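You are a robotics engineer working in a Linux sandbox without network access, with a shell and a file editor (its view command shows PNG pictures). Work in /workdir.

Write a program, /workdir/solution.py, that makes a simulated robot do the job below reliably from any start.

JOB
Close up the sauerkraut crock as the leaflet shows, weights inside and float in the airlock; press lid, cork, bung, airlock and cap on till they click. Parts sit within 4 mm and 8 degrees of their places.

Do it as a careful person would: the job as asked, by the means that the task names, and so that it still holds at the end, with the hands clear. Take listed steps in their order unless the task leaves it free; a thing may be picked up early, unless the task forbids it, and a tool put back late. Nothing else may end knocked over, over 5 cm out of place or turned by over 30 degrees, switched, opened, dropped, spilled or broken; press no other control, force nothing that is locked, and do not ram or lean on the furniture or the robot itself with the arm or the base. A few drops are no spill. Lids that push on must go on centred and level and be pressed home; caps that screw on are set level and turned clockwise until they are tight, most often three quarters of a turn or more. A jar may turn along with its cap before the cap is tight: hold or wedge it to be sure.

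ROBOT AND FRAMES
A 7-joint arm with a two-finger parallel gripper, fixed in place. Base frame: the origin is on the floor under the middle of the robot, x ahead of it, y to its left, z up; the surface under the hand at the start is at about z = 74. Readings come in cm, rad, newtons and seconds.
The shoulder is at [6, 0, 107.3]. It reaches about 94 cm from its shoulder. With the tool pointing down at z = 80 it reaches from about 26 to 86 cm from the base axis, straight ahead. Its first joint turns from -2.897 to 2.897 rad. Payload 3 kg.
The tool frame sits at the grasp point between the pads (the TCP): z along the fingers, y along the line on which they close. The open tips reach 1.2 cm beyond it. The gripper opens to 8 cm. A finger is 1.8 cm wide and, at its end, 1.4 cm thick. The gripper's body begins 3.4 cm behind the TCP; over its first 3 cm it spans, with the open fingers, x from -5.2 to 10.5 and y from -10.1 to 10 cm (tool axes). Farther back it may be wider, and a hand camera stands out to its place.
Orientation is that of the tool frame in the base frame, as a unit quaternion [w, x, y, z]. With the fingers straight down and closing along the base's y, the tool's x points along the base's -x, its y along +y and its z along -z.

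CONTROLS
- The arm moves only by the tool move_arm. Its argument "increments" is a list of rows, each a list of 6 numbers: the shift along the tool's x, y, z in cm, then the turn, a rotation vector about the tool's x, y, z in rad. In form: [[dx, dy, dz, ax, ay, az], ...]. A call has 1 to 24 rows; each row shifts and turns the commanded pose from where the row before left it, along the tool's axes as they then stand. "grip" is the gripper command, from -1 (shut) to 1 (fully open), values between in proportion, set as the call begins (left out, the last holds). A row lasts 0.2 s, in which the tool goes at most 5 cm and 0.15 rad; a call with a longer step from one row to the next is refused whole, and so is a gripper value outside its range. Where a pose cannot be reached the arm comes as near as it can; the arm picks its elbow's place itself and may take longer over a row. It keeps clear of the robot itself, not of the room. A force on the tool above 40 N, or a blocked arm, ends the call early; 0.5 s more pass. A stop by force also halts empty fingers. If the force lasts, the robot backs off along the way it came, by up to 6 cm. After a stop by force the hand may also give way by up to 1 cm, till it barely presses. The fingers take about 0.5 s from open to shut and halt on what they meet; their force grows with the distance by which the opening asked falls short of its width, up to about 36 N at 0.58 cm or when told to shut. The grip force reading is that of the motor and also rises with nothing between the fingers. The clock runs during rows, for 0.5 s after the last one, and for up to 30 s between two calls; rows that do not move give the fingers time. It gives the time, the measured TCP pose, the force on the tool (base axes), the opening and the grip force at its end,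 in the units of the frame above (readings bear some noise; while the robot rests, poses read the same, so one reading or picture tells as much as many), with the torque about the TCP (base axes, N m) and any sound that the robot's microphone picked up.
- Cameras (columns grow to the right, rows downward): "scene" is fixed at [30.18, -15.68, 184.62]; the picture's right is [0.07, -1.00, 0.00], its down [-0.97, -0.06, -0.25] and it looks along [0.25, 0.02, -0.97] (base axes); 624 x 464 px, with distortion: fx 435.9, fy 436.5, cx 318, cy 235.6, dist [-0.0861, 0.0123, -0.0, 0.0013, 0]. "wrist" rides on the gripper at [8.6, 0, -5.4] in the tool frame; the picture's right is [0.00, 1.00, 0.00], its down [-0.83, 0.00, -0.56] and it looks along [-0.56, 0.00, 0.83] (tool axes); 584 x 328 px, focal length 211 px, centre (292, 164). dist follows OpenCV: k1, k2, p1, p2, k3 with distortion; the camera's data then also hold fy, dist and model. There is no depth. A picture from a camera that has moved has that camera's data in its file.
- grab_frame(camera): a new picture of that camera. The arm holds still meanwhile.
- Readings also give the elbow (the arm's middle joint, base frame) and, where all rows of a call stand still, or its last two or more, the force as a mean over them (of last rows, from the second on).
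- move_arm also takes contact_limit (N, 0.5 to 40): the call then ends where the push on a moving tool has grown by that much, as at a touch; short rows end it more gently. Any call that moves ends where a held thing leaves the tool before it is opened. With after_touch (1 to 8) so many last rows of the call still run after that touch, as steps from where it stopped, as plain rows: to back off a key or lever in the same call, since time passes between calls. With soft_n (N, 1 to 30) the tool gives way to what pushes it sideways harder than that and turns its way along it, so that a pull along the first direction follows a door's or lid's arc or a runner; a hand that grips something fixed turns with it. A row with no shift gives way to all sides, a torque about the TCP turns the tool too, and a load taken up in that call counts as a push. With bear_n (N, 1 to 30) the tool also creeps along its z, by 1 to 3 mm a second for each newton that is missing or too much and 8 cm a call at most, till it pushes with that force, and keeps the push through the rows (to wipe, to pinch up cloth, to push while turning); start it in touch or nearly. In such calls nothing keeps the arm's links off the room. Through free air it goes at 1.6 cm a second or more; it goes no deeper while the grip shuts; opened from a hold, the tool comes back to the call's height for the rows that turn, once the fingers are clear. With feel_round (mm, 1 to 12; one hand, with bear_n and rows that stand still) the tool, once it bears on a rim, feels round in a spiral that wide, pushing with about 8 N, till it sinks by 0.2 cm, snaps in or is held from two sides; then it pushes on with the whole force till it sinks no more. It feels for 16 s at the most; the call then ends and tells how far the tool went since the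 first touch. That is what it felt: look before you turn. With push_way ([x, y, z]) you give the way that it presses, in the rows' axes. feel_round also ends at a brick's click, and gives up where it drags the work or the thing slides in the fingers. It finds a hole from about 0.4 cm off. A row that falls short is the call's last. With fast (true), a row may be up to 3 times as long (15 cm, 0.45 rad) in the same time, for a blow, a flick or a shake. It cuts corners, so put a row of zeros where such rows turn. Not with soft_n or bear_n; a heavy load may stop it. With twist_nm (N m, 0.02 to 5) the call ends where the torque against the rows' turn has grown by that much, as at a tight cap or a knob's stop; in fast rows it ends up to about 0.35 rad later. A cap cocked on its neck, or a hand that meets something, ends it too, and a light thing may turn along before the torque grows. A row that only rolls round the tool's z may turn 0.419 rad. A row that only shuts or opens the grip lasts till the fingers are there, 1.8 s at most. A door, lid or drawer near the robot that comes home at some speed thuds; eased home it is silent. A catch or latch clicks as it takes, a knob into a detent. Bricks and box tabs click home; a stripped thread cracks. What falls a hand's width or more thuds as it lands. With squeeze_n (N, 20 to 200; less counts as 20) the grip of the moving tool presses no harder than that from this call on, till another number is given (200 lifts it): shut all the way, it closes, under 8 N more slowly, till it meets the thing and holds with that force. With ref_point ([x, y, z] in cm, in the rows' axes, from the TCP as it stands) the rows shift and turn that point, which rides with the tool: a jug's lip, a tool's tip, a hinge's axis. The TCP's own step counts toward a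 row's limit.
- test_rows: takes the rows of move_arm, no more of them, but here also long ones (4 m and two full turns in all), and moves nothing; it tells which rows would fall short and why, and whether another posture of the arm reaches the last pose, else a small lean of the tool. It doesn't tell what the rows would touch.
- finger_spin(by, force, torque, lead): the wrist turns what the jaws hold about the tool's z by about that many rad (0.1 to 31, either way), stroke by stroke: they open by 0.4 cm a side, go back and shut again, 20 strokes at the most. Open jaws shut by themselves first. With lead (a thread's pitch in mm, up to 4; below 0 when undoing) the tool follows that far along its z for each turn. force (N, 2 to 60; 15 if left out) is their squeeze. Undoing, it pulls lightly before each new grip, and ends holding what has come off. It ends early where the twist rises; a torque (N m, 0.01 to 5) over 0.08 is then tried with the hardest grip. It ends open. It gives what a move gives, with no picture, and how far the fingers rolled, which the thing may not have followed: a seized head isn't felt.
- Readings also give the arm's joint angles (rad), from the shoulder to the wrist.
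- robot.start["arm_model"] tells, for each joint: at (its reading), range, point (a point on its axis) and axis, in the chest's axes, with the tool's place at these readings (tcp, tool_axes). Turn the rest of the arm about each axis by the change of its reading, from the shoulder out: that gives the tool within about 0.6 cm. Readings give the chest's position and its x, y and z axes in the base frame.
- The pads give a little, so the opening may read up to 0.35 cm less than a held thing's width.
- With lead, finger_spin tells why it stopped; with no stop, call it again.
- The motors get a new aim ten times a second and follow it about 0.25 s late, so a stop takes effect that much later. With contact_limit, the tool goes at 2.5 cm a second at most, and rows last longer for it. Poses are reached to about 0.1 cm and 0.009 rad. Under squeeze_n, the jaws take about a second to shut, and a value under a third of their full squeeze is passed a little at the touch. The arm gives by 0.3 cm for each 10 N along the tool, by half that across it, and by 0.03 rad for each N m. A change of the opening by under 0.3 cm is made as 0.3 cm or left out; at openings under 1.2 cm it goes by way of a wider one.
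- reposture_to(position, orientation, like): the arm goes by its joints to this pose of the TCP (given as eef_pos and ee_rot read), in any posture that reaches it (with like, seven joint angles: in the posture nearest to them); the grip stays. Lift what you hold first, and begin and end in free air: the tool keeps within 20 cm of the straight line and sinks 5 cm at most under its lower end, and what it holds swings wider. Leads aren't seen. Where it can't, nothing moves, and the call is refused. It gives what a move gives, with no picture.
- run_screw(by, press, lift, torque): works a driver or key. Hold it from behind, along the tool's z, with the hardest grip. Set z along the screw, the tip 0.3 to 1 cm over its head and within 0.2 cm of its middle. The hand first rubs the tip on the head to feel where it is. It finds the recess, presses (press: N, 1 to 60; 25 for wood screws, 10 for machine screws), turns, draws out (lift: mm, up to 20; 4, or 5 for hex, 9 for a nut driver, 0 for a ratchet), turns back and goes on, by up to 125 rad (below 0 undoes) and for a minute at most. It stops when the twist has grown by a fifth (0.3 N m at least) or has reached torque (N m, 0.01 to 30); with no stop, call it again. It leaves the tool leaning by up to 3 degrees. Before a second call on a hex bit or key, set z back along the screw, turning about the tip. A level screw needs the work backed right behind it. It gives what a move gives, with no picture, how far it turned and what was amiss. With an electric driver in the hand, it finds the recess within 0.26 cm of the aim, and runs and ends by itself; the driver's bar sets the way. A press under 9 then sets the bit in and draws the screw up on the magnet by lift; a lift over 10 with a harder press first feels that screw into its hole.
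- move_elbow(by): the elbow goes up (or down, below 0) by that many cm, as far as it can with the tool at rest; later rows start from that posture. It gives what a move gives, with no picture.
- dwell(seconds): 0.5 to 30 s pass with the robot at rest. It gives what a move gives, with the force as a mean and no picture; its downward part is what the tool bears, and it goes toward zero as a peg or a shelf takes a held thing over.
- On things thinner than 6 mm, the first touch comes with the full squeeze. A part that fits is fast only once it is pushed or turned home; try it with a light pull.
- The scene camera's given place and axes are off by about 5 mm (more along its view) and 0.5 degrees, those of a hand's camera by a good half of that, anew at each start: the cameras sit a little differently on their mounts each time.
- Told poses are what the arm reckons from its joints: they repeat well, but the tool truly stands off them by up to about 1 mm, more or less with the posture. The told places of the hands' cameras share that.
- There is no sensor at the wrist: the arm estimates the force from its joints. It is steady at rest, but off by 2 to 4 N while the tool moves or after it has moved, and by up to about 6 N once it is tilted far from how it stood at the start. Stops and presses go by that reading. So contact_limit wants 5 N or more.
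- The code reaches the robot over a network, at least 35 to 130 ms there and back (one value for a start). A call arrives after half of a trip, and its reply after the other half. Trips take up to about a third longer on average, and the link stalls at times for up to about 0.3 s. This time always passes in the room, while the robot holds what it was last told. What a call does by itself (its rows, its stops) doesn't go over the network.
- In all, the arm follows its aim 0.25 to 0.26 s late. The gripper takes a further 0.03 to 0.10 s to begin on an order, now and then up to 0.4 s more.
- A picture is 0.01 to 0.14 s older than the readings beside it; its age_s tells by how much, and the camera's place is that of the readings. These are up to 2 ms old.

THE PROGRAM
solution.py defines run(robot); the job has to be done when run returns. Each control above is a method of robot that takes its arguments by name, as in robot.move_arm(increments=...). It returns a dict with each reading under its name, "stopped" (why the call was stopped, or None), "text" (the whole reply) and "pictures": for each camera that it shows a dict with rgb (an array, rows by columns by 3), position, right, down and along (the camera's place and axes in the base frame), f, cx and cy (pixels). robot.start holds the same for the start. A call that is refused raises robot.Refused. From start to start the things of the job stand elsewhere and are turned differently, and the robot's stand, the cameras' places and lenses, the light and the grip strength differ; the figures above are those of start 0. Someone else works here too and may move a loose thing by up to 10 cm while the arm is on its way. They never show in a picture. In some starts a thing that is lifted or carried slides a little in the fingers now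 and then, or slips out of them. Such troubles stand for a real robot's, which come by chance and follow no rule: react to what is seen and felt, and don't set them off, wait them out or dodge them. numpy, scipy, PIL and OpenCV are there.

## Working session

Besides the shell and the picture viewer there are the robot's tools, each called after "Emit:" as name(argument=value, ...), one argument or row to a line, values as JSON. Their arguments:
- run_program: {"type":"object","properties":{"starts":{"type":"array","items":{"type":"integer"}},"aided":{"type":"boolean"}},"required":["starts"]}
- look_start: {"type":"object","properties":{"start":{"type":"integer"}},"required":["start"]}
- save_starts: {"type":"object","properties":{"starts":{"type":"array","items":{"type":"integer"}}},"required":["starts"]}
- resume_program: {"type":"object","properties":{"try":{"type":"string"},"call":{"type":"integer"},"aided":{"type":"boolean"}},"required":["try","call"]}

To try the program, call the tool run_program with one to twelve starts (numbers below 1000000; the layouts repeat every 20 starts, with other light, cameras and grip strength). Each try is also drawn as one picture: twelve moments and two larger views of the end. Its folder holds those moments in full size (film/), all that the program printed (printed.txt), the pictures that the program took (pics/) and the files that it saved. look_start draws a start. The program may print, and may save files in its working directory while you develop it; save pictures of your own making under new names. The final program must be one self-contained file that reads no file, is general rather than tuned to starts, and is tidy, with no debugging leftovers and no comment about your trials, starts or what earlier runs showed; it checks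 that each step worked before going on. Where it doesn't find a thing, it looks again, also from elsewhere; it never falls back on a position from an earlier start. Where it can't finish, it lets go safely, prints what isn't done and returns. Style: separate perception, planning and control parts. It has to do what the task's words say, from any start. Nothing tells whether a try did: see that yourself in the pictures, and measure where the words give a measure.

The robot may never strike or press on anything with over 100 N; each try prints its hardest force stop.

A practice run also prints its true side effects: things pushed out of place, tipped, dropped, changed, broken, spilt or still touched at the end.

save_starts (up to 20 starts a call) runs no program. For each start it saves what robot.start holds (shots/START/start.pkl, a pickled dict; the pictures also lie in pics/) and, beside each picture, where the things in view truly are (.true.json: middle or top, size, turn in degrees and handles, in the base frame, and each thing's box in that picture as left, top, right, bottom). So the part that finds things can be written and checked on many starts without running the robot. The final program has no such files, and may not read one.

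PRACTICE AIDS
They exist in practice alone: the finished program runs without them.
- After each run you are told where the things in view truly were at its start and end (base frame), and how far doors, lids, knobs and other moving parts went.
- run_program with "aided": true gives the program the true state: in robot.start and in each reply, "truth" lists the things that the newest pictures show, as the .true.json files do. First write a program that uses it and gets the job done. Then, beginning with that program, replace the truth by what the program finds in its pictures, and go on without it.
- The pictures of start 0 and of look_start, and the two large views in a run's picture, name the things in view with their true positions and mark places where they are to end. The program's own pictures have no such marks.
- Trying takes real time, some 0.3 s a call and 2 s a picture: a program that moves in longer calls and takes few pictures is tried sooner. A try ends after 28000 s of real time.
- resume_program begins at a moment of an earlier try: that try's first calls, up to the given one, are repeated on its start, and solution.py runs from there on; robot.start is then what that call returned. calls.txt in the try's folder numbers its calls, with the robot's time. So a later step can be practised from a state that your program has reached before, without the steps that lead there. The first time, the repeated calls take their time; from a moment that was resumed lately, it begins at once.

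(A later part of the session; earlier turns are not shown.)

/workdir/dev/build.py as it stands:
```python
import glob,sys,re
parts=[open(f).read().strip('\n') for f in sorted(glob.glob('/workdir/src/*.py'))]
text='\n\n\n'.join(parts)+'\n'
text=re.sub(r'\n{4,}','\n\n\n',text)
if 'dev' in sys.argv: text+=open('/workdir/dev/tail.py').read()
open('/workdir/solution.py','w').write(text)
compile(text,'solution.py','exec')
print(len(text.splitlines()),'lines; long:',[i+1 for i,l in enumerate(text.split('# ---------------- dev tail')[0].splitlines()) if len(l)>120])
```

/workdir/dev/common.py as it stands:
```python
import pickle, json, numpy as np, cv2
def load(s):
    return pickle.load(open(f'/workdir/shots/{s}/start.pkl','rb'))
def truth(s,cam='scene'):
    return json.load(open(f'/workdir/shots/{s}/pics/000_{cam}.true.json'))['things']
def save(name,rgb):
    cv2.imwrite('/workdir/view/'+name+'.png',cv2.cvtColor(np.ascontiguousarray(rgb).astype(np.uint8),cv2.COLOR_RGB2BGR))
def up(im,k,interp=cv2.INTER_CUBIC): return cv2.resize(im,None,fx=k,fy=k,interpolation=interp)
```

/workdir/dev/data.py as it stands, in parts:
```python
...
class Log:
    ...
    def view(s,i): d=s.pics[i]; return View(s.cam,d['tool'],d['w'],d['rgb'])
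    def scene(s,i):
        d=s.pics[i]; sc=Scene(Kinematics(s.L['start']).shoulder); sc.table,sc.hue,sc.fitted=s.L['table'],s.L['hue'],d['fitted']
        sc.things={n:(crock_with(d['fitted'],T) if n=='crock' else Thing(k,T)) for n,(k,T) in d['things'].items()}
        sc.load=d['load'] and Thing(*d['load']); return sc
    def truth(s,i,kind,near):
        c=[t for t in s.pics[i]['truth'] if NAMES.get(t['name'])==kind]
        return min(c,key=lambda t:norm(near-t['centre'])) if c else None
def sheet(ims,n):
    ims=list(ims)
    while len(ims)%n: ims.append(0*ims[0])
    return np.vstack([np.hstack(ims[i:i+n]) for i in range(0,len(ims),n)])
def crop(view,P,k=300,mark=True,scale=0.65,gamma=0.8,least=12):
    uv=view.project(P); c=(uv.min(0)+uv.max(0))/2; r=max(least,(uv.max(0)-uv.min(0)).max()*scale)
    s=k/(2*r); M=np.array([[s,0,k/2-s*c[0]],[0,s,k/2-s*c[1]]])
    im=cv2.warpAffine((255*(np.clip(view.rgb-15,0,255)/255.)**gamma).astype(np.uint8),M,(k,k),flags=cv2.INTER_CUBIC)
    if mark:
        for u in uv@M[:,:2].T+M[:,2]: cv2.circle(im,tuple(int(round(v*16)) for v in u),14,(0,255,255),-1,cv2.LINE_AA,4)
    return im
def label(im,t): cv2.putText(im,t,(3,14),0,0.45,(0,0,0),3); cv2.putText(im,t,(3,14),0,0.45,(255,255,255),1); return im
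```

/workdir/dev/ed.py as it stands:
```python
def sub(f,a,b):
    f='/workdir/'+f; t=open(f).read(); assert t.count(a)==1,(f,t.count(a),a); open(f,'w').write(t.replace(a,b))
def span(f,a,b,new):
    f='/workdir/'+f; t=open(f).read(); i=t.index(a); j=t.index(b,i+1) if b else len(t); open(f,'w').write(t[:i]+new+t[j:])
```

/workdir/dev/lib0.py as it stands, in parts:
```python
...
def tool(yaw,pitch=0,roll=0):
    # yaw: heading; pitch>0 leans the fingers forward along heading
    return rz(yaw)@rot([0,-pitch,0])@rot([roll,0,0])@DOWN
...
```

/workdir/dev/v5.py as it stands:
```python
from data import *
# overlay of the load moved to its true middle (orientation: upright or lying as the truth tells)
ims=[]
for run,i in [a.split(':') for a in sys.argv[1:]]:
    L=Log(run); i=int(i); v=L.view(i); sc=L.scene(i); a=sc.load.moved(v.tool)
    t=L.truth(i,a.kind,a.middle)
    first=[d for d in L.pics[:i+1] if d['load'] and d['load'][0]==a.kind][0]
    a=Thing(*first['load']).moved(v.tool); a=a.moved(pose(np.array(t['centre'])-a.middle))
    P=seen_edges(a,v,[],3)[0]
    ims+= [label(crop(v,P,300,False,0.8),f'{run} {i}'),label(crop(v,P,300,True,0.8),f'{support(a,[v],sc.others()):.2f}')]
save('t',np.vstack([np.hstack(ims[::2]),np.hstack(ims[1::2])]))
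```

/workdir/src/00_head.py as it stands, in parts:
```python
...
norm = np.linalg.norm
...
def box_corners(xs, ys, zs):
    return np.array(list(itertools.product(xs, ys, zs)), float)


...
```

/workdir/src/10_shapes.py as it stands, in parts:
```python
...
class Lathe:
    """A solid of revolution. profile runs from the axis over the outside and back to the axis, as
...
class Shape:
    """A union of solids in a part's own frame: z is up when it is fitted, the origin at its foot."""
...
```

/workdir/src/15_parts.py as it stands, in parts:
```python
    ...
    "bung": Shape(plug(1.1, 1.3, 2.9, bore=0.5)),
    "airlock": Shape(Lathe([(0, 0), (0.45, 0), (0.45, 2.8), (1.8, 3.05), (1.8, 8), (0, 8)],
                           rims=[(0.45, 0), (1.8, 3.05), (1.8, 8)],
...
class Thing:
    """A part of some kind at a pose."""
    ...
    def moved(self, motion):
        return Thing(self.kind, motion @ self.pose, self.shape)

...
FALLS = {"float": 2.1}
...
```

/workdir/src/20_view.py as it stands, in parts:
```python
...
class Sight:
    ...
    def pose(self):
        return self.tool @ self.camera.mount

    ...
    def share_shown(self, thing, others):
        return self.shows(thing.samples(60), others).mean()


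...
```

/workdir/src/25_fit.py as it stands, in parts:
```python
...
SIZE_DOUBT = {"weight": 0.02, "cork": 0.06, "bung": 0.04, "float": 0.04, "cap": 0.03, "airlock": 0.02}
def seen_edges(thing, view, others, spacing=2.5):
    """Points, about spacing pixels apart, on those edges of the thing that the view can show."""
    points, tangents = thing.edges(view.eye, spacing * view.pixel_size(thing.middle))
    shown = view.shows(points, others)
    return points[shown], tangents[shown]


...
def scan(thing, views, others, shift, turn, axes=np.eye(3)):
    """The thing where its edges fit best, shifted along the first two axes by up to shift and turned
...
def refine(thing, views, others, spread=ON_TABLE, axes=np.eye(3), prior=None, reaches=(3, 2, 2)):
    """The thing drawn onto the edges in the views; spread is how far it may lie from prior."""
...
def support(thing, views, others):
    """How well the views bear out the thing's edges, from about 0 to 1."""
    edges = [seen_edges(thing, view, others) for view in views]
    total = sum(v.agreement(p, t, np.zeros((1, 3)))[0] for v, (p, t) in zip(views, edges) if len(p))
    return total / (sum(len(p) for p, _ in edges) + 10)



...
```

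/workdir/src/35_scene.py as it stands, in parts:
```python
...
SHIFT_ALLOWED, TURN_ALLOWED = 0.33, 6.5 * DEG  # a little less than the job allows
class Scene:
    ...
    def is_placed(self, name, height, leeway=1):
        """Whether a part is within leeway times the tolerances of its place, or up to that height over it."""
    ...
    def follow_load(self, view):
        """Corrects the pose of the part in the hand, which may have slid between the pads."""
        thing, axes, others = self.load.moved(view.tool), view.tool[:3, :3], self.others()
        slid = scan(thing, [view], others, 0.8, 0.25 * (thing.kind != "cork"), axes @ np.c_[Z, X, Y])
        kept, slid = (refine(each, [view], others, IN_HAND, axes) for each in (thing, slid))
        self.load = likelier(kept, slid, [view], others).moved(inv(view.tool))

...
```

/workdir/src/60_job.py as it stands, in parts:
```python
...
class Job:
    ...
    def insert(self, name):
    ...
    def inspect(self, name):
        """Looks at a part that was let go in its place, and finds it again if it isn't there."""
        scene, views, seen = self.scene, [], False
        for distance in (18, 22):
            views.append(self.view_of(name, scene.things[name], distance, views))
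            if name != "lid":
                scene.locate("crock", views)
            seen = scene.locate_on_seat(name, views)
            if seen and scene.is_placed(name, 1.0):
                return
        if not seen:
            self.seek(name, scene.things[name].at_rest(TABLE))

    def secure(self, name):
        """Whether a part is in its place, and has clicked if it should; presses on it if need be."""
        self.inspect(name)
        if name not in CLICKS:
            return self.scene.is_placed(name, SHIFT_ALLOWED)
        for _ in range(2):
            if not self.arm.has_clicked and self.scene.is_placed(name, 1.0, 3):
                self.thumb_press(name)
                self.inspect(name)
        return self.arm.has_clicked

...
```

View /workdir/view/t.png

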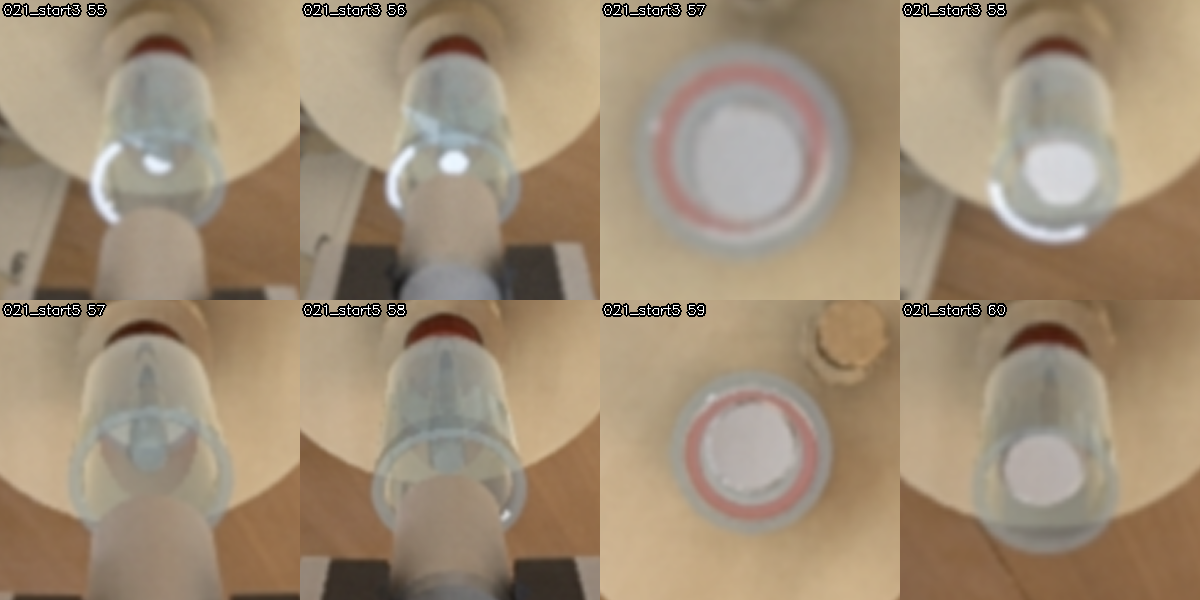

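```bash
cd /workdir/dev; python v5.py 021_start3:48 021_start3:49 021_start3:54 021_start5:56 021_start5:57
```

```text
(no output)
```

View /workdir/view/t.png

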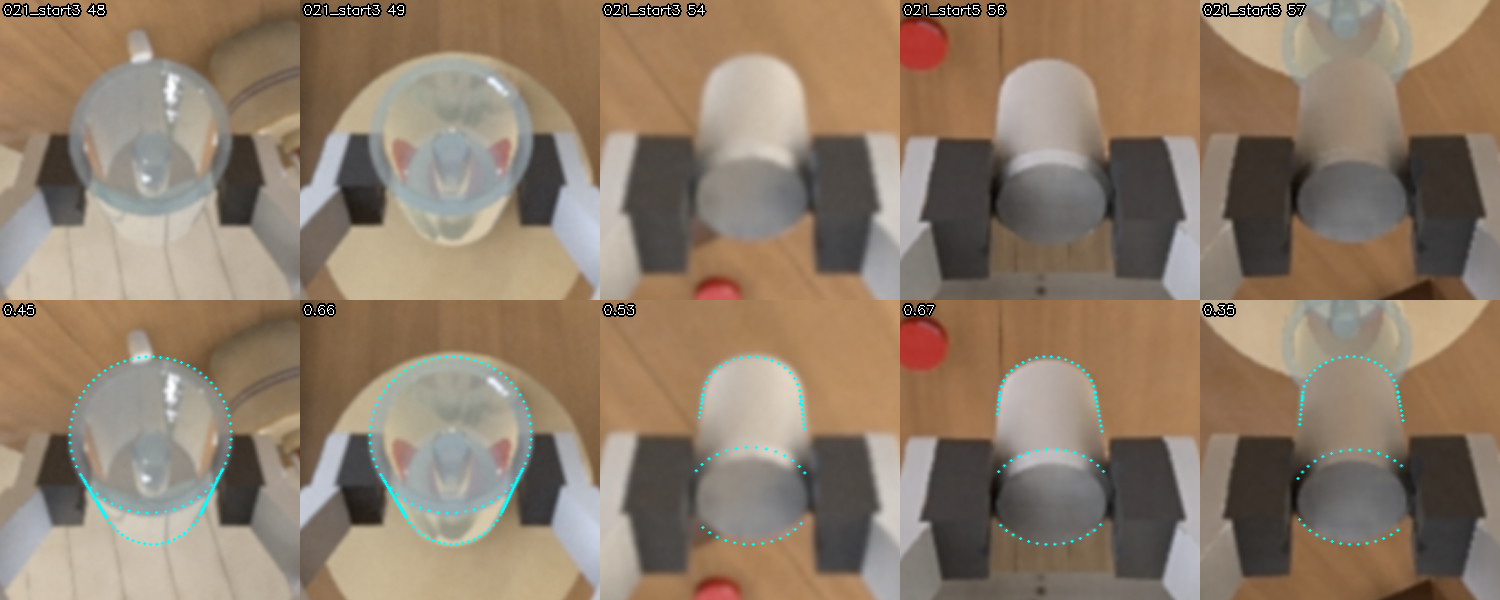

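```bash
cd /workdir/dev; cat > f1.py <<'EOF'
from data import *
# profile of edge agreement for rings (r,z) round the float's true axis, over all close pictures
import itertools
items=[]
for run in ('021_start3','021_start5'):
    L=Log(run)
    for i,d in enumerate(L.pics):
        t=[t for t in d['truth'] if t['name']=='airlock float']
        if not t: continue
        t=t[0]; v=L.view(i); c=np.array(t['centre'])
        if norm(c-v.eye)>26 or t['tilt']>1 or c[2]>90 and not d['load']: continue
        th=Thing('float',pose(c-1.5*Z))
        if v.share_shown(th,[])<0.5: continue
        items.append((run,i,v,th))
print([(r,i,round(norm(th.middle-v.eye))) for r,i,v,th in items])
ims=[]
for r,i,v,th in items[:12]:
    P=seen_edges(th,v,[],4)[0]
    ims.append(label(crop(v,P,250,False,0.75),f'{r} {i}'))
save('t',sheet(ims,6))
def score(shape):
    tot=0
    for r,i,v,th in items:
        t=refine(Thing('float',th.pose,shape),[v],[],np.array([.06,.06,.05,0,0,0]))
        tot+=support(t,[v],[])
    return tot/len(items)
SIZE_DOUBT['float']=0.002
for rf,rs,rt,zs in itertools.product((1.1,),(1.05,1.1),(0.9,0.95,1.0,1.05,1.1),(2.6,2.8)):
    if rt>rs: continue
    rf=rs
    sh=Shape(Lathe([(0,0),(rf,0),(rs,zs),(rt,3),(0,3)],rims=[(rf,0),(rt,3)],sides=[((rf,0),(rs,zs))]))
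    print(rf,rs,rt,zs,round(score(sh),3))
EOF
python f1.py
```

```text
[('021_start3', 33, 24), ('021_start3', 34, 19), ('021_start3', 52, 24), ('021_start3', 53, 17), ('021_start3', 54, 12), ('021_start5', 54, 24), ('021_start5', 55, 16), ('021_start5', 56, 11), ('021_start5', 57, 11)]
1.05 1.05 0.9 2.6 0.528
1.05 1.05 0.9 2.8 0.532
1.05 1.05 0.95 2.6 0.593
1.05 1.05 0.95 2.8 0.597
1.05 1.05 1.0 2.6 0.598
1.05 1.05 1.0 2.8 0.602
1.05 1.05 1.05 2.6 0.637
1.05 1.05 1.05 2.8 0.639
1.1 1.1 0.9 2.6 0.586
1.1 1.1 0.9 2.8 0.59
1.1 1.1 0.95 2.6 0.639
1.1 1.1 0.95 2.8 0.642
1.1 1.1 1.0 2.6 0.644
1.1 1.1 1.0 2.8 0.647
1.1 1.1 1.05 2.6 0.653
1.1 1.1 1.05 2.8 0.656
1.1 1.1 1.1 2.6 0.679
1.1 1.1 1.1 2.8 0.681
```

View /workdir/view/t.png

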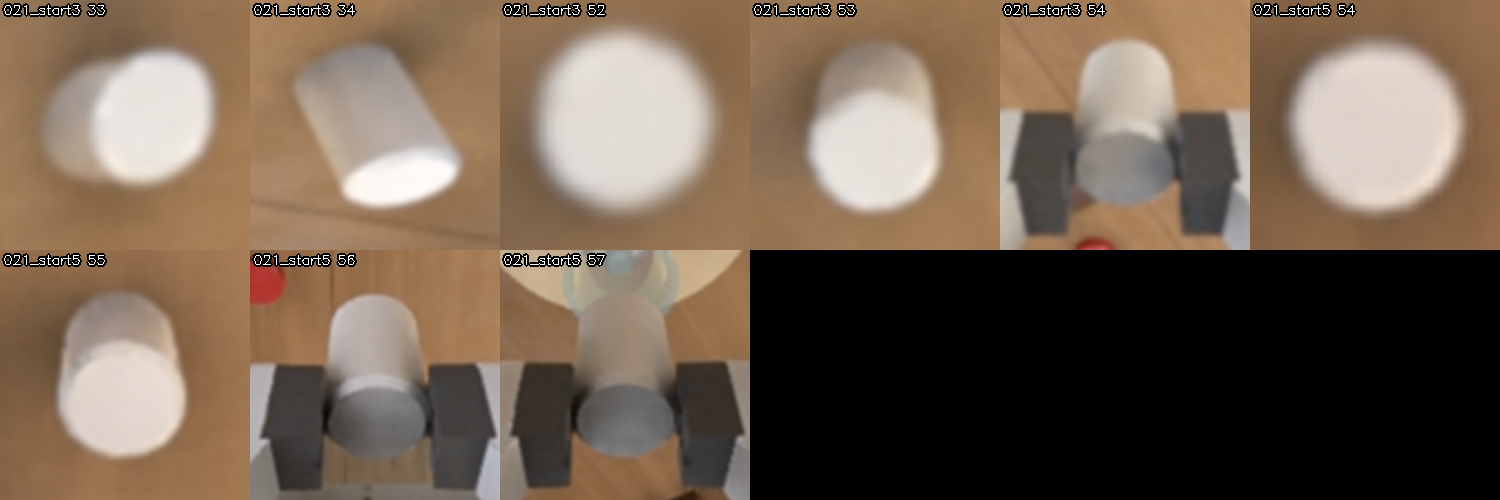

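```bash
cd /workdir; cat > /tmp/ed1.py <<'EOF'
import sys; sys.path.insert(0,'dev')
from ed import sub, span
f='src/35_scene.py'
span(f,'''        """Corrects the pose of the part in the hand, which''','''        kept, slid = (refine''','''        """Corrects the pose of the part in the hand, which may have slid along its axis or the fingers."""
        thing, axes, others = self.load.moved(view.tool), view.tool[:3, :3], self.others()
        along = thing.pose[:3, 2]
        slid = scan(thing, [view], others, 0.8, 0, np.c_[along, axes[:, 2] - along * (axes[:, 2] @ along), Z])
''')
f='src/15_parts.py'
sub(f,'''(1.8, 3.05), (1.8, 8), (0, 8)],''','''(1.8, 3.05), (1.8, 8), (1.55, 8), (1.55, 4), (0, 4)],''')
EOF
python /tmp/ed1.py; cd dev; cat > inhand.py <<'EOF'
from data import *
rows=[]
for p in sys.argv[1:]:
  for path in sorted(glob.glob(f'/workdir/runs/{p}*')):
    if not os.path.exists(path+'/log.pkl'): continue
    L=Log(path); load=None; last=-9; line=''
    for i,d in enumerate(L.pics):
        if not d['load']: continue
        if last!=i-1:
            load=Thing(*d['load'])
            if line: print(line)
            line=f'{path[14:]} {i} {load.kind:8}'
        last=i; sc=L.scene(i); sc.load=load; v=L.view(i)
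        first=load if line.endswith(f'{load.kind:8}') else first
        sc.follow_load(v); load=sc.load; th=load.moved(v.tool); t=L.truth(i,th.kind,th.middle)
        if t:
            e=th.middle-t['centre']; ax=e@th.pose[:3,2]; s=norm(first.moved(v.tool).middle-t['centre'])
            line+=f' | slid {s:.2f} lat {norm(e-ax*th.pose[:3,2]):.2f} ax {ax:5.2f}'; rows.append((norm(e-ax*th.pose[:3,2]),abs(ax)))
    print(line)
print(np.percentile(rows,[50,90,100],axis=0))
EOF
python inhand.py 019 021
```

```text
Traceback (most recent call last):
  File "/workdir/dev/inhand.py", line 13, in <module>
    last=i; sc=L.scene(i); sc.load=load; v=L.view(i)
               ~~~~~~~^^^
  File "/workdir/dev/data.py", line 24, in scene
    sc.things={n:(crock_with(d['fitted'],T) if n=='crock' else Thing(k,T)) for n,(k,T) in d['things'].items()}
                  ~~~~~~~~~~^^^^^^^^^^^^^^^
  File "/workdir/src/15_parts.py", line 143, in crock_with
    if list(parts)[-1] == "first weight":
       ~~~~~~~~~~~^^^^
IndexError: list index out of range
```

```bash
cd /workdir/dev; sed -i "s/if n=='crock' else Thing(k,T))/if n=='crock' and d['fitted'] else Thing(k,T))/" data.py; python inhand.py 019 021 | sed 's/_start/ s/' | cut -c1-170
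```

```text
019 s0 11 plate    | slid 0.05 lat 0.06 ax -0.06 | slid 0.06 lat 0.08 ax -0.12 | slid 0.06 lat 0.05 ax -0.06
019 s2 14 plate    | slid 0.09 lat 0.10 ax -0.15 | slid 0.08 lat 0.11 ax -0.14 | slid 0.03 lat 0.08 ax -0.10
019 s2 20 weight   | slid 0.05 lat 0.04 ax -0.02 | slid 0.08 lat 0.04 ax -0.07 | slid 0.17 lat 0.13 ax -0.09
019 s2 26 weight   | slid 0.08 lat 0.07 ax  0.05 | slid 0.04 lat 0.03 ax -0.04 | slid 0.09 lat 0.09 ax -0.06
019 s2 32 lid      | slid 0.10 lat 0.01 ax -0.11 | slid 0.11 lat 0.02 ax -0.10 | slid 0.18 lat 0.09 ax -0.09
019 s2 38 cork     | slid 0.16 lat 0.12 ax  0.31
019 s3 11 plate    | slid 0.07 lat 0.09 ax  0.01 | slid 0.13 lat 0.13 ax  0.04 | slid 0.15 lat 0.17 ax -0.02
019 s3 17 weight   | slid 0.11 lat 0.15 ax  0.06 | slid 0.16 lat 0.16 ax -0.01 | slid 0.10 lat 0.10 ax  0.02
019 s3 23 weight   | slid 0.09 lat 0.12 ax  0.09 | slid 0.10 lat 0.07 ax  0.03 | slid 0.10 lat 0.09 ax  0.03
019 s3 32 weight   | slid 1.09 lat 0.15 ax  0.25 | slid 1.16 lat 0.11 ax  0.32 | slid 1.13 lat 0.12 ax  0.30
021 s3 11 plate    | slid 0.09 lat 0.10 ax  0.02 | slid 0.13 lat 0.14 ax  0.03 | slid 0.15 lat 0.16 ax  0.02
021 s3 17 weight   | slid 0.19 lat 0.22 ax  0.01 | slid 0.14 lat 0.17 ax  0.04 | slid 0.12 lat 0.12 ax  0.08
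021 s3 23 weight   | slid 0.15 lat 0.16 ax  0.03 | slid 0.08 lat 0.10 ax  0.05 | slid 0.09 lat 0.11 ax  0.06
021 s3 29 lid      | slid 0.12 lat 0.08 ax -0.00 | slid 0.06 lat 0.03 ax  0.05 | slid 0.09 lat 0.05 ax -0.02
021 s3 35 cork     | slid 0.06 lat 0.05 ax  0.01 | slid 0.15 lat 0.10 ax  0.06 | slid 0.21 lat 0.06 ax  0.08
021 s3 42 bung     | slid 0.10 lat 0.09 ax -0.05 | slid 0.10 lat 0.14 ax -0.03 | slid 0.08 lat 0.10 ax -0.01
021 s3 48 airlock  | slid 0.03 lat 0.06 ax  0.01 | slid 0.11 lat 0.02 ax  0.09 | slid 0.14 lat 0.06 ax  0.10
021 s3 54 float    | slid 0.11 lat 0.08 ax -0.02 | slid 0.13 lat 0.09 ax -0.00 | slid 0.13 lat 0.11 ax  0.05
021 s5 12 plate    | slid 0.02 lat 0.02 ax -0.02 | slid 0.04 lat 0.03 ax -0.03 | slid 0.06 lat 0.01 ax -0.09
021 s5 18 weight   | slid 0.06 lat 0.05 ax  0.14 | slid 0.06 lat 0.05 ax  0.08 | slid 0.10 lat 0.03 ax  0.01
021 s5 24 weight   | slid 0.05 lat 0.04 ax  0.10 | slid 0.09 lat 0.06 ax  0.03 | slid 0.03 lat 0.04 ax  0.08
021 s5 30 lid      | slid 0.05 lat 0.04 ax -0.02 | slid 0.05 lat 0.03 ax -0.09 | slid 0.05 lat 0.04 ax -0.08
021 s5 36 cork     | slid 0.12 lat 0.09 ax -0.11 | slid 0.08 lat 0.12 ax -0.06 | slid 0.07 lat 0.13 ax -0.02
021 s5 43 bung     | slid 0.05 lat 0.04 ax -0.01 | slid 0.09 lat 0.12 ax  0.04 | slid 0.06 lat 0.08 ax  0.01
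021 s5 49 airlock  | slid 0.07 lat 0.04 ax -0.07 | slid 0.09 lat 0.03 ax -0.05 | slid 0.08 lat 0.01 ax -0.05 | slid 0.08 lat 0.03 ax -0.01
021 s5 56 float    | slid 0.02 lat 0.03 ax  0.01 | slid 0.05 lat 0.05 ax -0.02 | slid 0.11 lat 0.04 ax -0.10
[[0.083 0.05 ]
 [0.144 0.115]
 [0.219 0.319]]
```

```bash
cd /workdir; python - <<'EOF'
import sys; sys.path.insert(0,'dev')
from ed import sub, span
sub('src/60_job.py','''            if seen and scene.is_placed(name, 1.0):
                return
''','''            if seen and scene.is_placed(name, 1.0, 1 + (name in FALLS)):
                return
''')
sub('src/60_job.py','''return self.scene.is_placed(name, SHIFT_ALLOWED)''','''return self.scene.is_placed(name, SHIFT_ALLOWED) or (name in FALLS and self.scene.is_placed(name, 0.6, 2))''')
EOF
python dev/build.py dev; ls runs/021_start3; ls runs/021_start3/film | head -20; du -sh runs; df -h /workdir | tail -1
```

```text
1990 lines; long: []
calls.txt
film
film.png
log.pkl
pics
printed.txt
solution.py
trace.txt
00_0s.png
01_25s.png
02_68s.png
03_100s.png
04_126s.png
05_163s.png
06_205s.png
07_255s.png
08_316s.png
09_415s.png
10_512s.png
11_613s.png
955M	runs
/dev/vda        252G  2.4G   79G   3% /
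```

Emit:
run_program(
  starts=[0,1,2,4,6,7],
  aided=true,
)

```text
start 0: the program ran to its end; ended at 491 s after 346 calls; force stops 1, the hardest at 40 N; side effects: none; picture: runs/022_start0/film.png
truly, at the start (base frame, cm): sauerkraut crock middle [44.9, -11.8, 80.0], turned -174.0 degrees; cabbage plate middle [66.7, -22.7, 76.1], turned -179.0 degrees; crock weight middle [53.0, -42.1, 75.6], turned 24.0 degrees; crock weight middle [84.9, -1.8, 75.6], turned -61.0 degrees; airlock float middle [63.8, 32.9, 75.5], turned 179.0 degrees; crock lid middle [66.4, 7.0, 75.8], turned -91.0 degrees; cork middle [78.4, 15.8, 74.9], turned -17.0 degrees; rubber bung middle [54.0, 11.8, 75.5], turned 134.0 degrees; airlock middle [91.8, 13.9, 75.8], turned 124.0 degrees; airlock cap middle [44.5, 10.3, 74.6], turned 118.0 degrees; airlock stand middle [72.0, 26.0, 75.3], turned -90.0 degrees
truly, at the end (base frame, cm): sauerkraut crock middle [44.9, -11.8, 80.0], turned -174.0 degrees; airlock float middle [63.8, 32.9, 75.5], turned 179.0 degrees; crock lid middle [44.9, -11.8, 87.0], turned -135.0 degrees; cork middle [41.4, -15.3, 88.4], turned -101.0 degrees; rubber bung middle [44.9, -11.8, 88.8], turned 104.0 degrees; airlock middle [83.6, 8.4, 78.0], turned -158.0 degrees; airlock cap middle [44.5, 10.3, 74.6], turned 118.0 degrees; airlock stand middle [72.0, 26.0, 75.3], turned -90.0 degrees
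The airlock: it slipped out of the fingers.
The airlock: there is no place from which to see the airlock.
The airlock: there is no place from which to see the airlock.
The airlock: there is no place from which to see the airlock.
The airlock: there is no place from which to see the airlock.
The airlock: there is no place from which to see the airlock.
Stopped: the airlock could not be fitted. Not fitted: airlock, float, cap.
calls 346 pics 66 clock 490.8

start 1: the program ran to its end; ended at 484 s after 288 calls; force stops 1, the hardest at 40 N; side effects: none; picture: runs/022_start1/film.png
truly, at the start (base frame, cm): sauerkraut crock middle [46.3, 53.5, 80.0], turned -45.0 degrees; cabbage plate middle [40.7, 34.9, 76.1], turned 125.0 degrees; crock weight middle [65.3, 22.3, 75.6], turned -64.0 degrees; crock weight middle [63.4, 43.6, 75.6], turned -67.0 degrees; airlock float middle [14.7, 45.1, 75.5], turned 94.0 degrees; crock lid middle [27.5, 47.5, 75.8], turned 135.0 degrees; cork middle [1.8, 69.2, 74.9], turned -88.0 degrees; rubber bung middle [3.9, 57.4, 75.5], turned 133.0 degrees; airlock middle [58.3, 71.1, 75.8], turned 32.0 degrees; airlock cap middle [11.0, 83.9, 74.6], turned -19.0 degrees; airlock stand middle [25.5, 83.4, 75.3], turned -45.0 degrees
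truly, at the end (base frame, cm): sauerkraut crock middle [46.3, 53.5, 80.0], turned -45.0 degrees; airlock float middle [14.7, 45.1, 75.5], turned 94.0 degrees; crock lid middle [46.3, 53.5, 87.0], turned 163.0 degrees; cork middle [41.6, 54.9, 88.4], turned 141.0 degrees; rubber bung middle [46.3, 53.5, 88.8], turned 56.0 degrees; airlock middle [58.3, 71.1, 75.8], turned 32.0 degrees; airlock cap middle [11.0, 83.9, 74.6], turned -19.0 degrees; airlock stand middle [25.5, 83.4, 75.3], turned -45.0 degrees; leaflet middle [84.3, 55.9, 87.3], turned -46.0 degrees
The airlock: the hand can't get at it.
The airlock: the hand can't get at it.
The airlock: the hand can't get at it.
The airlock: the hand can't get at it.
The airlock: the hand can't get at it.
The airlock: the hand can't get at it.
Stopped: the airlock could not be fitted. Not fitted: airlock, float, cap.
calls 288 pics 52 clock 483.6

start 2: the program ran to its end; ended at 516 s after 365 calls; force stops 0; side effects: none; picture: runs/022_start2/film.png
truly, at the start (base frame, cm): sauerkraut crock middle [56.5, -5.4, 80.0], turned 98.0 degrees; cabbage plate middle [49.0, -26.0, 76.1], turned -153.0 degrees; crock weight middle [69.5, -35.2, 75.6], turned -38.0 degrees; crock weight middle [75.5, -12.1, 75.6], turned 107.0 degrees; airlock float middle [75.0, 24.6, 75.5], turned 104.0 degrees; crock lid middle [60.8, 14.4, 75.8], turned -163.0 degrees; cork middle [62.4, 32.0, 74.9], turned -156.0 degrees; rubber bung middle [74.4, 9.3, 75.5], turned 70.0 degrees; airlock middle [57.3, 40.9, 75.8], turned -72.0 degrees; airlock cap middle [46.3, 18.9, 74.6], turned 32.0 degrees
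truly, at the end (base frame, cm): sauerkraut crock middle [56.5, -5.4, 80.0], turned 98.0 degrees; crock lid middle [56.5, -5.4, 87.0], turned 179.0 degrees; cork middle [51.6, -5.3, 88.4], turned 111.0 degrees; rubber bung middle [56.5, -5.4, 88.8], turned 53.0 degrees; airlock middle [56.5, -5.4, 92.5], turned 39.0 degrees; airlock cap middle [56.5, -5.4, 96.3], turned 1.0 degrees
The crock is closed.
calls 365 pics 66 clock 515.5

start 4: the program ran to its end; ended at 1608 s after 1196 calls; force stops 0; side effects: none; picture: runs/022_start4/film.png
truly, at the start (base frame, cm): sauerkraut crock middle [53.4, 1.2, 80.0], turned 7.0 degrees; cabbage plate middle [53.7, -17.5, 76.1], turned -118.0 degrees; crock weight middle [65.8, -36.9, 75.6], turned 174.0 degrees; crock weight middle [74.1, -11.7, 75.6], turned -114.0 degrees; airlock float middle [76.1, 9.6, 75.5], turned -93.0 degrees; crock lid middle [63.9, 27.1, 75.8], turned -89.0 degrees; cork middle [67.8, 9.8, 74.9], turned 23.0 degrees; rubber bung middle [44.0, 40.8, 75.5], turned -19.0 degrees; airlock middle [42.9, 15.2, 75.8], turned -178.0 degrees; airlock cap middle [59.0, 48.4, 74.6], turned -179.0 degrees; airlock stand middle [72.0, 41.0, 75.3], turned -90.0 degrees
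truly, at the end (base frame, cm): sauerkraut crock middle [53.4, 1.2, 80.0], turned 7.0 degrees; airlock float middle [53.4, 1.3, 94.1], turned -95.0 degrees; crock lid middle [53.4, 1.2, 87.0], turned -120.0 degrees; cork middle [51.0, -3.1, 88.4], turned -178.0 degrees; airlock middle [53.4, 1.2, 92.5], turned 155.0 degrees; airlock cap middle [49.7, 31.9, 74.6], turned 31.0 degrees; airlock stand middle [72.0, 41.0, 75.3], turned -90.0 degrees
The cork: it slipped out of the fingers.
The cork doesn't sit right.
The cap: it slipped out of the fingers.
The cap: it slipped out of the fingers.
The cap: it doesn't go in.
The cap: it doesn't go in.
The cap: it doesn't go in.
The cap: it doesn't go in.
Stopped: the cap could not be fitted. Not fitted: cap.
calls 1196 pics 139 clock 1607.9

start 6: the program ran to its end; ended at 484 s after 273 calls; force stops 0; side effects: none; picture: runs/022_start6/film.png
truly, at the start (base frame, cm): sauerkraut crock middle [55.4, 39.1, 80.0], turned -40.0 degrees; cabbage plate middle [62.5, 13.1, 76.1], turned -29.0 degrees; crock weight middle [90.0, 11.3, 75.6], turned -128.0 degrees; crock weight middle [83.3, 28.7, 75.6], turned -97.0 degrees; airlock float middle [47.7, 53.4, 75.5], turned -53.0 degrees; crock lid middle [11.1, 55.8, 75.8], turned -88.0 degrees; cork middle [46.7, 59.3, 74.9], turned 74.0 degrees; rubber bung middle [30.6, 47.5, 75.5], turned -21.0 degrees; airlock middle [38.8, 56.4, 75.8], turned 74.0 degrees; airlock cap middle [31.7, 65.7, 74.6], turned 34.0 degrees
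truly, at the end (base frame, cm): sauerkraut crock middle [55.4, 39.2, 80.0], turned -40.0 degrees; airlock float middle [47.7, 53.4, 75.5], turned -53.0 degrees; crock lid middle [55.4, 39.2, 87.0], turned -134.0 degrees; cork middle [52.4, 35.8, 88.8], turned 177.0 degrees; airlock middle [38.8, 56.4, 75.8], turned 74.0 degrees; airlock cap middle [31.7, 65.7, 74.6], turned 34.0 degrees; airlock stand middle [36.1, 72.8, 75.3], turned -45.0 degrees
The cork doesn't sit right.
The cork: the hand can't get at it.
The cork: the hand can't get at it.
The cork: the hand can't get at it.
The cork: the hand can't get at it.
The cork: the hand can't get at it.
The cork: the hand can't get at it.
Stopped: the cork could not be fitted. Not fitted: cork, bung, airlock, float, cap.
calls 273 pics 57 clock 483.8

start 7: the program ran to its end; ended at 469 s after 343 calls; force stops 2, the hardest at 40 N; side effects: none; picture: runs/022_start7/film.png
truly, at the start (base frame, cm): sauerkraut crock middle [70.4, 10.7, 80.0], turned 89.0 degrees; cabbage plate middle [47.9, -11.6, 76.1], turned 96.0 degrees; crock weight middle [56.9, -34.8, 75.6], turned -61.0 degrees; crock weight middle [72.5, -14.8, 75.6], turned -129.0 degrees; airlock float middle [53.5, 43.4, 75.5], turned -61.0 degrees; crock lid middle [44.6, 22.0, 75.8], turned 102.0 degrees; cork middle [49.5, 0.7, 74.9], turned -46.0 degrees; rubber bung middle [63.7, 38.1, 75.5], turned -122.0 degrees; airlock middle [74.3, 42.6, 78.0], turned 84.0 degrees; airlock cap middle [74.7, 24.2, 74.6], turned 113.0 degrees
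truly, at the end (base frame, cm): sauerkraut crock middle [70.4, 10.7, 80.0], turned 89.0 degrees; airlock float middle [53.5, 43.4, 75.5], turned -61.0 degrees; crock lid middle [70.4, 10.7, 87.0], turned 121.0 degrees; cork middle [68.3, 15.0, 88.8], turned 176.0 degrees; rubber bung middle [63.7, 38.1, 75.5], turned -122.0 degrees; airlock middle [74.3, 42.6, 78.0], turned 84.0 degrees; airlock cap middle [74.7, 24.2, 74.6], turned 113.0 degrees
The lid: it has moved.
The cork doesn't sit right.
The cork: it has moved.
Stopped: the cork is nowhere to be seen. Not fitted: cork, bung, airlock, float, cap.
calls 343 pics 75 clock 469.3
```

```bash
cd /workdir; for r in 022_start6 022_start7; do echo == $r; dev/tr $r | sed -n '/> line_up cork/,/> seek\|> park\|> take/p' | grep -v "locate crock\|direct_pick" | head -48 | cut -c1-150; done
```

```text
== 022_start6
207 > line_up cork
209 < follow_load None held [-2.22 0.06 1.3 ] err [-0.1 0.04 0.03] tilt 84.7/85 yaw -109/83.0 sup 0.62
215 < follow_load None held [-2.59 -0.01 1.75] err [0.21 0.06 -0.48] tilt 1.4/3 yaw 1/-178.0 sup 0.65
218 < follow_load None held [-2.57 -0.02 1.81] err [0.2 0.07 -0.46] tilt 1.4/3 yaw 0/-179.0 sup 0.52
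218 < line_up cork 2.3561944901923475 left 1.72
218 > feel_for_hole cork
220 . move 22 {'contact_limit': 6} p [51.35 35.68 90.49] F [2. 1. -2.] w 1.97 TOUCH 
220 < note_touch [0.06 0.03 0.44] rim 0.95 True
220 > send_home cork
220 < insert cork None left 0.44
220 > let_go cork
223 > secure cork
223 > inspect cork
227 < locate_on_seat cork False err [-0.39 -0.09 -0.04] tilt 0.5/44 yaw 1/177.0 off [0.08 0.06 0.46] sup [0.19] n [29]
230 < locate_on_seat cork False err [-0.39 -0.09 -0.04] tilt 0.5/44 yaw 1/177.0 off [0.08 0.07 0.48] sup [0.19 -0.05] n [29, 48]
230 > seek cork
== 022_start7
201 > line_up cork
203 < follow_load None held [-2.18 -0.02 1.43] err [-0.03 -0.01 0.01] tilt 82.9/85 yaw 137/-30.0 sup 0.43
209 < follow_load None held [-2.21 0.02 1.35] err [-0.1 0.04 0.04] tilt 1.0/2 yaw -14/167.0 sup 0.65
212 < follow_load None held [-2.56 0.01 1.82] err [0.15 0.01 -0.52] tilt 2.4/2 yaw -14/167.0 sup 0.69
212 < line_up cork -2.3561944901923444 left 1.27
212 > feel_for_hole cork
214 . move 22 {'contact_limit': 6} p [67.33 15. 90.47] F [1. 3. 0.] w 1.96 TOUCH 
214 < note_touch [0.13 0. 0.42] rim 0.95 True
214 > send_home cork
214 < insert cork None left 0.42
214 > let_go cork
217 > secure cork
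217 > inspect cork
221 < locate_on_seat cork True err [-0.43 -0.03 -0.08] tilt 0.1/44 yaw -14/162.0 off [0.07 0.02 0.43] sup [0.28] n [29]
221 > thumb_press cork
225 . move 17 {'contact_limit': 7} p [68.03 14.9 91.61] F [1. 0. 1.] w 0.0 TOUCH 
226 . move 9 {'contact_limit': 7} p [68.05 14.9 91.6 ] F [-0. 1. 1.] w 0.0 TOUCH a 
228 . move 4 p [68.39 14.88 91.56] F [1. 1. 2.] w 0.42 STOP in row 2: the force on the tool passed its l 
229 > inspect cork
232 < locate_on_seat cork True err [-0.39 -0.11 -0.09] tilt 0.1/39 yaw -14/177.0 off [0.02 0.05 0.4 ] sup [0.27] n [29]
232 > thumb_press cork
236 . move 17 {'contact_limit': 7} p [67.95 14.92 91.59] F [0. -1. 1.] w 0.06 TOUCH 
237 . move 9 {'contact_limit': 7} p [67.96 14.95 91.59] F [1. 0. 1.] w 0.07 TOUCH a 
238 . move 10 {'bear_n': 30} p [67.99 14.92 91.59] F [-1. 0. 1.] w 0.07 STOP in row 2: the force on the tool passed its l 
240 > inspect cork
243 < locate_on_seat cork True err [-0.41 -0.12 -0.1 ] tilt 0.1/40 yaw -14/176.0 off [-0. 0.04 0.38] sup [0.26] n [29]
243 < secure cork False 
246 < locate cork False err [-0.41 -0.12 -0.1 ] tilt 0.1/40 yaw -14/176.0 sup [0.27] n [22]
249 < locate cork True err [-0.52 -1.02 -0.1 ] tilt 0.1/40 yaw -14/176.0 sup [0.35] n [53]
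249 > take cork
```

```bash
cd /workdir; dev/tr 022_start4 | sed -n '/> fit cap/,$p' | grep -v "locate crock\|direct_pick\|TOUCH" | head -64 | cut -c1-150
```

```text
459 > fit cap
462 < locate cap True err [0.03 -0.04 0.05] tilt 0.0/0 yaw 0/-179.0 sup [0.8] n [47]
462 > take cap
467 < locate cap True err [0.08 -0.07 0.05] tilt 0.0/0 yaw 0/-179.0 sup [0.8 0.87] n [47, 134]
474 > insert cap
474 > line_up cap
476 < follow_load None held [-0.07 -0. 1.38] err [-0.01 -0.05 -0.07] tilt 1.5/0 yaw 0/-179.0 sup 0.68
478 . repo 0 p [61.9 17.87 103.25] F [3. -5. 2.] w 3.8 STOP thing left the tool; the commanded pose is ['heard: thud']
478 !! Setback it slipped out of the fingers
478 !! Setback it slipped out of the fingers
478 !! Setback it slipped out of the fingers
478 > recover cap
479 > seek cap
482 < search 
 cap err [-0.01 0.03 0.05] tilt 0.0/0 yaw 0/124.0
483 > fit cap
486 < locate cap True err [0.04 0.03 0.05] tilt 0.0/0 yaw 0/124.0 sup [0.8] n [47]
486 > take cap
491 < locate cap True err [0.04 -0.04 0.05] tilt 0.0/0 yaw 0/124.0 sup [0.8 0.83] n [47, 133]
498 . move 9 p [60.86 20.42 91.58] F [2. 0. 1.] w 3.72 STOP in row 5: the held thing left the tool; the ['heard: thud']
498 !! Setback it slipped out of the fingers
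498 !! Setback it slipped out of the fingers
498 !! Setback it slipped out of the fingers
498 > recover cap
499 > seek cap
502 < search 
 cap err [0. -0.05 0.05] tilt 0.0/180 yaw -0/-118.0
503 > fit cap
506 < locate cap True err [-0. -0.02 0.05] tilt 0.0/180 yaw -0/-118.0 sup [0.8] n [47]
506 > take cap
511 < locate cap True err [-0.02 0.04 0.05] tilt 0.0/180 yaw 0/-118.0 sup [0.79 0.88] n [47, 132]
518 > insert cap
518 > line_up cap
520 < follow_load None held [-0.01 -0. 1.41] err [0.02 -0.02 -0.02] tilt 1.3/180 yaw -0/-118.0 sup 0.66
524 < follow_load None held [-0.02 -0.01 1.42] err [0.02 -0.02 0.02] tilt 0.3/179 yaw -15/-133.0 sup 0.61
527 < follow_load None held [-0.03 -0.01 1.43] err [-0.03 0.02 -0.06] tilt 0.3/179 yaw -15/-132.0 sup 0.66
527 < line_up cap 1.8325957145940492 left 1.65
527 > feel_for_hole cap
529 < note_touch [0.01 0.04 0.99] rim 0.85 False
532 < note_touch [0.08 -0.14 0.97] rim 0.85 False
535 < note_touch [-0.07 -0.1 0.97] rim 0.85 False
538 < note_touch [-0.28 0.05 1.01] rim 0.85 False
541 < note_touch [0.31 0.03 0.96] rim 0.85 False
544 < note_touch [0.28 0.29 0.97] rim 0.85 False
547 < note_touch [-0.06 0.3 0.96] rim 0.85 False
550 < note_touch [-0.14 -0.32 0.95] rim 0.85 False
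553 < note_touch [0.31 -0.25 0.98] rim 0.85 False
556 < note_touch [0.13 -0.35 0.97] rim 0.85 False
559 < note_touch [-0.37 -0.28 0.97] rim 0.85 False
562 < note_touch [-0.25 0.35 0.99] rim 0.85 False
569 > line_up cap
571 < follow_load None held [-0.05 -0.01 1.43] err [-0.09 0.06 -0.05] tilt 9.4/170 yaw 49/-69.0 sup 0.76
575 < follow_load None held [-0.07 -0. 1.44] err [-0.03 -0.01 0.03] tilt 0.1/179 yaw 45/-73.0 sup 0.73
578 < follow_load None held [-0.07 -0. 1.45] err [-0.09 0. -0.04] tilt 0.1/179 yaw 45/-72.0 sup 0.78
578 < line_up cap 2.8797932657906475 left 1.68
578 > feel_for_hole cap
580 < note_touch [0.07 0.03 0.94] rim 0.85 False
583 < note_touch [-0.09 -0.06 0.95] rim 0.85 False
586 < note_touch [-0.12 0.03 0.95] rim 0.85 False
589 < note_touch [-0.01 0.08 0.95] rim 0.85 False
592 < note_touch [0.11 -0.06 0.97] rim 0.85 False
595 < note_touch [0.03 -0.34 0.96] rim 0.85 False
598 < note_touch [0.19 0.28 0.95] rim 0.85 False
601 < note_touch [-0.15 0.35 0.94] rim 0.85 False
```

```bash
cd /workdir; dev/tr 022_start0 | sed -n '/> fit airlock/,$p' | grep -v "locate crock" | head -36 | cut -c1-150; dev/tr 022_start0 | grep STOP; dev/tr 022_start1 | grep STOP; dev/tr 022_start1 0 60 all | grep -i "picks\|direct\|clear_way" | head -30
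```

```text
263 > fit airlock
269 < locate airlock True err [-0.05 0.06 0. ] tilt 90.0/90 yaw -146/124.0 sup [0.66] n [103]
269 < direct_pick airlock 1.7 [60. 180.]
269 > take airlock
275 < locate airlock True err [-0.06 0.03 0. ] tilt 90.0/90 yaw -146/124.0 sup [0.64 0.81] n [103, 138]
282 . move 6 p [87.48 11.04 89.28] F [-2. 0. 2.] w 3.2 STOP in row 4: the held thing left the tool; the 
282 !! Setback it slipped out of the fingers
282 !! Setback it slipped out of the fingers
282 !! Setback it slipped out of the fingers
282 > recover airlock
283 > seek airlock
287 < search 
 airlock err [0.35 0.33 0. ] tilt 0.0/180 yaw 0/-158.0
288 > fit airlock
291 < locate airlock False err [0.35 0.33 0. ] tilt 0.0/180 yaw 0/-158.0 sup [0.29] n [39]
294 < locate airlock False err [0.35 0.33 0. ] tilt 0.0/180 yaw 0/-158.0 sup [-0.01] n [114]
294 > seek airlock
297 < search 
 airlock err [0.05 0.12 0. ] tilt 0.0/180 yaw 0/-158.0
300 < locate airlock False err [0.05 0.12 0. ] tilt 0.0/180 yaw 0/-158.0 sup [0.35] n [39]
303 < locate airlock False err [0.05 0.12 0. ] tilt 0.0/180 yaw 0/-158.0 sup [0.27] n [114]
303 > seek airlock
306 < search 
 airlock NONE
309 < search 
 airlock NONE
313 < search 
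 airlock NONE
314 > tour
341 < search 
 airlock err [9.22 -73.02 -2.2 ] tilt 90.0/180 yaw 127/-158.0
341 !! Setback there is no place from which to see the airlock
341 !! Setback there is no place from which to see the airlock
341 !! Setback there is no place from which to see the airlock
341 > recover airlock
342 > fit airlock
225 . move 4 p [41.45 -15.28 90.96] F [-1. 1. 2.] w 0.29 STOP in row 2: the force on the tool passed its l 
282 . move 6 p [87.48 11.04 89.28] F [-2. 0. 2.] w 3.2 STOP in row 4: the held thing left the tool; the 
151 . move 1 {'grip': -1.0, 'squeeze_n': 200} p [27.65 47.46 77.11] F [0. -1. 2.] w 4.23 STOP in row 1: the force on the tool passed its l 
29 < picks plate [0.32 0.35 0.35]
29 < picks first weight [0.16 0.43 0.57]
29 < picks second weight [0.26 0.52 0.58]
29 < picks lid [0.39 0.43 0.46]
29 < picks cork [0.43 0.52 0.81]
29 < picks bung [0.76 0.79 0.8 ]
29 < picks airlock [6.66 6.87 6.92]
29 < picks airlock [9.58 9.93 10.08]
29 < picks float [1.77 2.23 2.28]
29 < picks cap [1.5 1.53 1.59]
32 < picks plate [0.4 0.41 0.43]
32 < direct_pick plate 1.6 [0. 0.]
```

```bash
cd /workdir/dev; cat > v6.py <<'EOF'
from data import *
ims=[]
for run,name,tilt,n in (('022_start4','airlock cap',180,5),('022_start4','airlock cap',0,2),('022_start0','airlock',180,5)):
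    L=Log(run); k=0
    for i,d in list(enumerate(L.pics))[::1]:
        t=[t for t in d['truth'] if t['name']==name and abs(t['tilt']-tilt)<3]
        if not t or k>=n: continue
        v=L.view(i); c=np.array(t[0]['centre'])
        if norm(c-v.eye)>(36 if tilt else 25): continue
        h=t[0]['size'][2]/2
        ims.append(label(crop(v,c+box_corners([-2.2,2.2],[-2.2,2.2],[-h,h]),230,False,0.55),f'{run[4:]} {i} {norm(c-v.eye):.0f}cm')); k+=1
save('t',sheet(ims,6))
EOF
python v6.py
```

```text
(no output)
```

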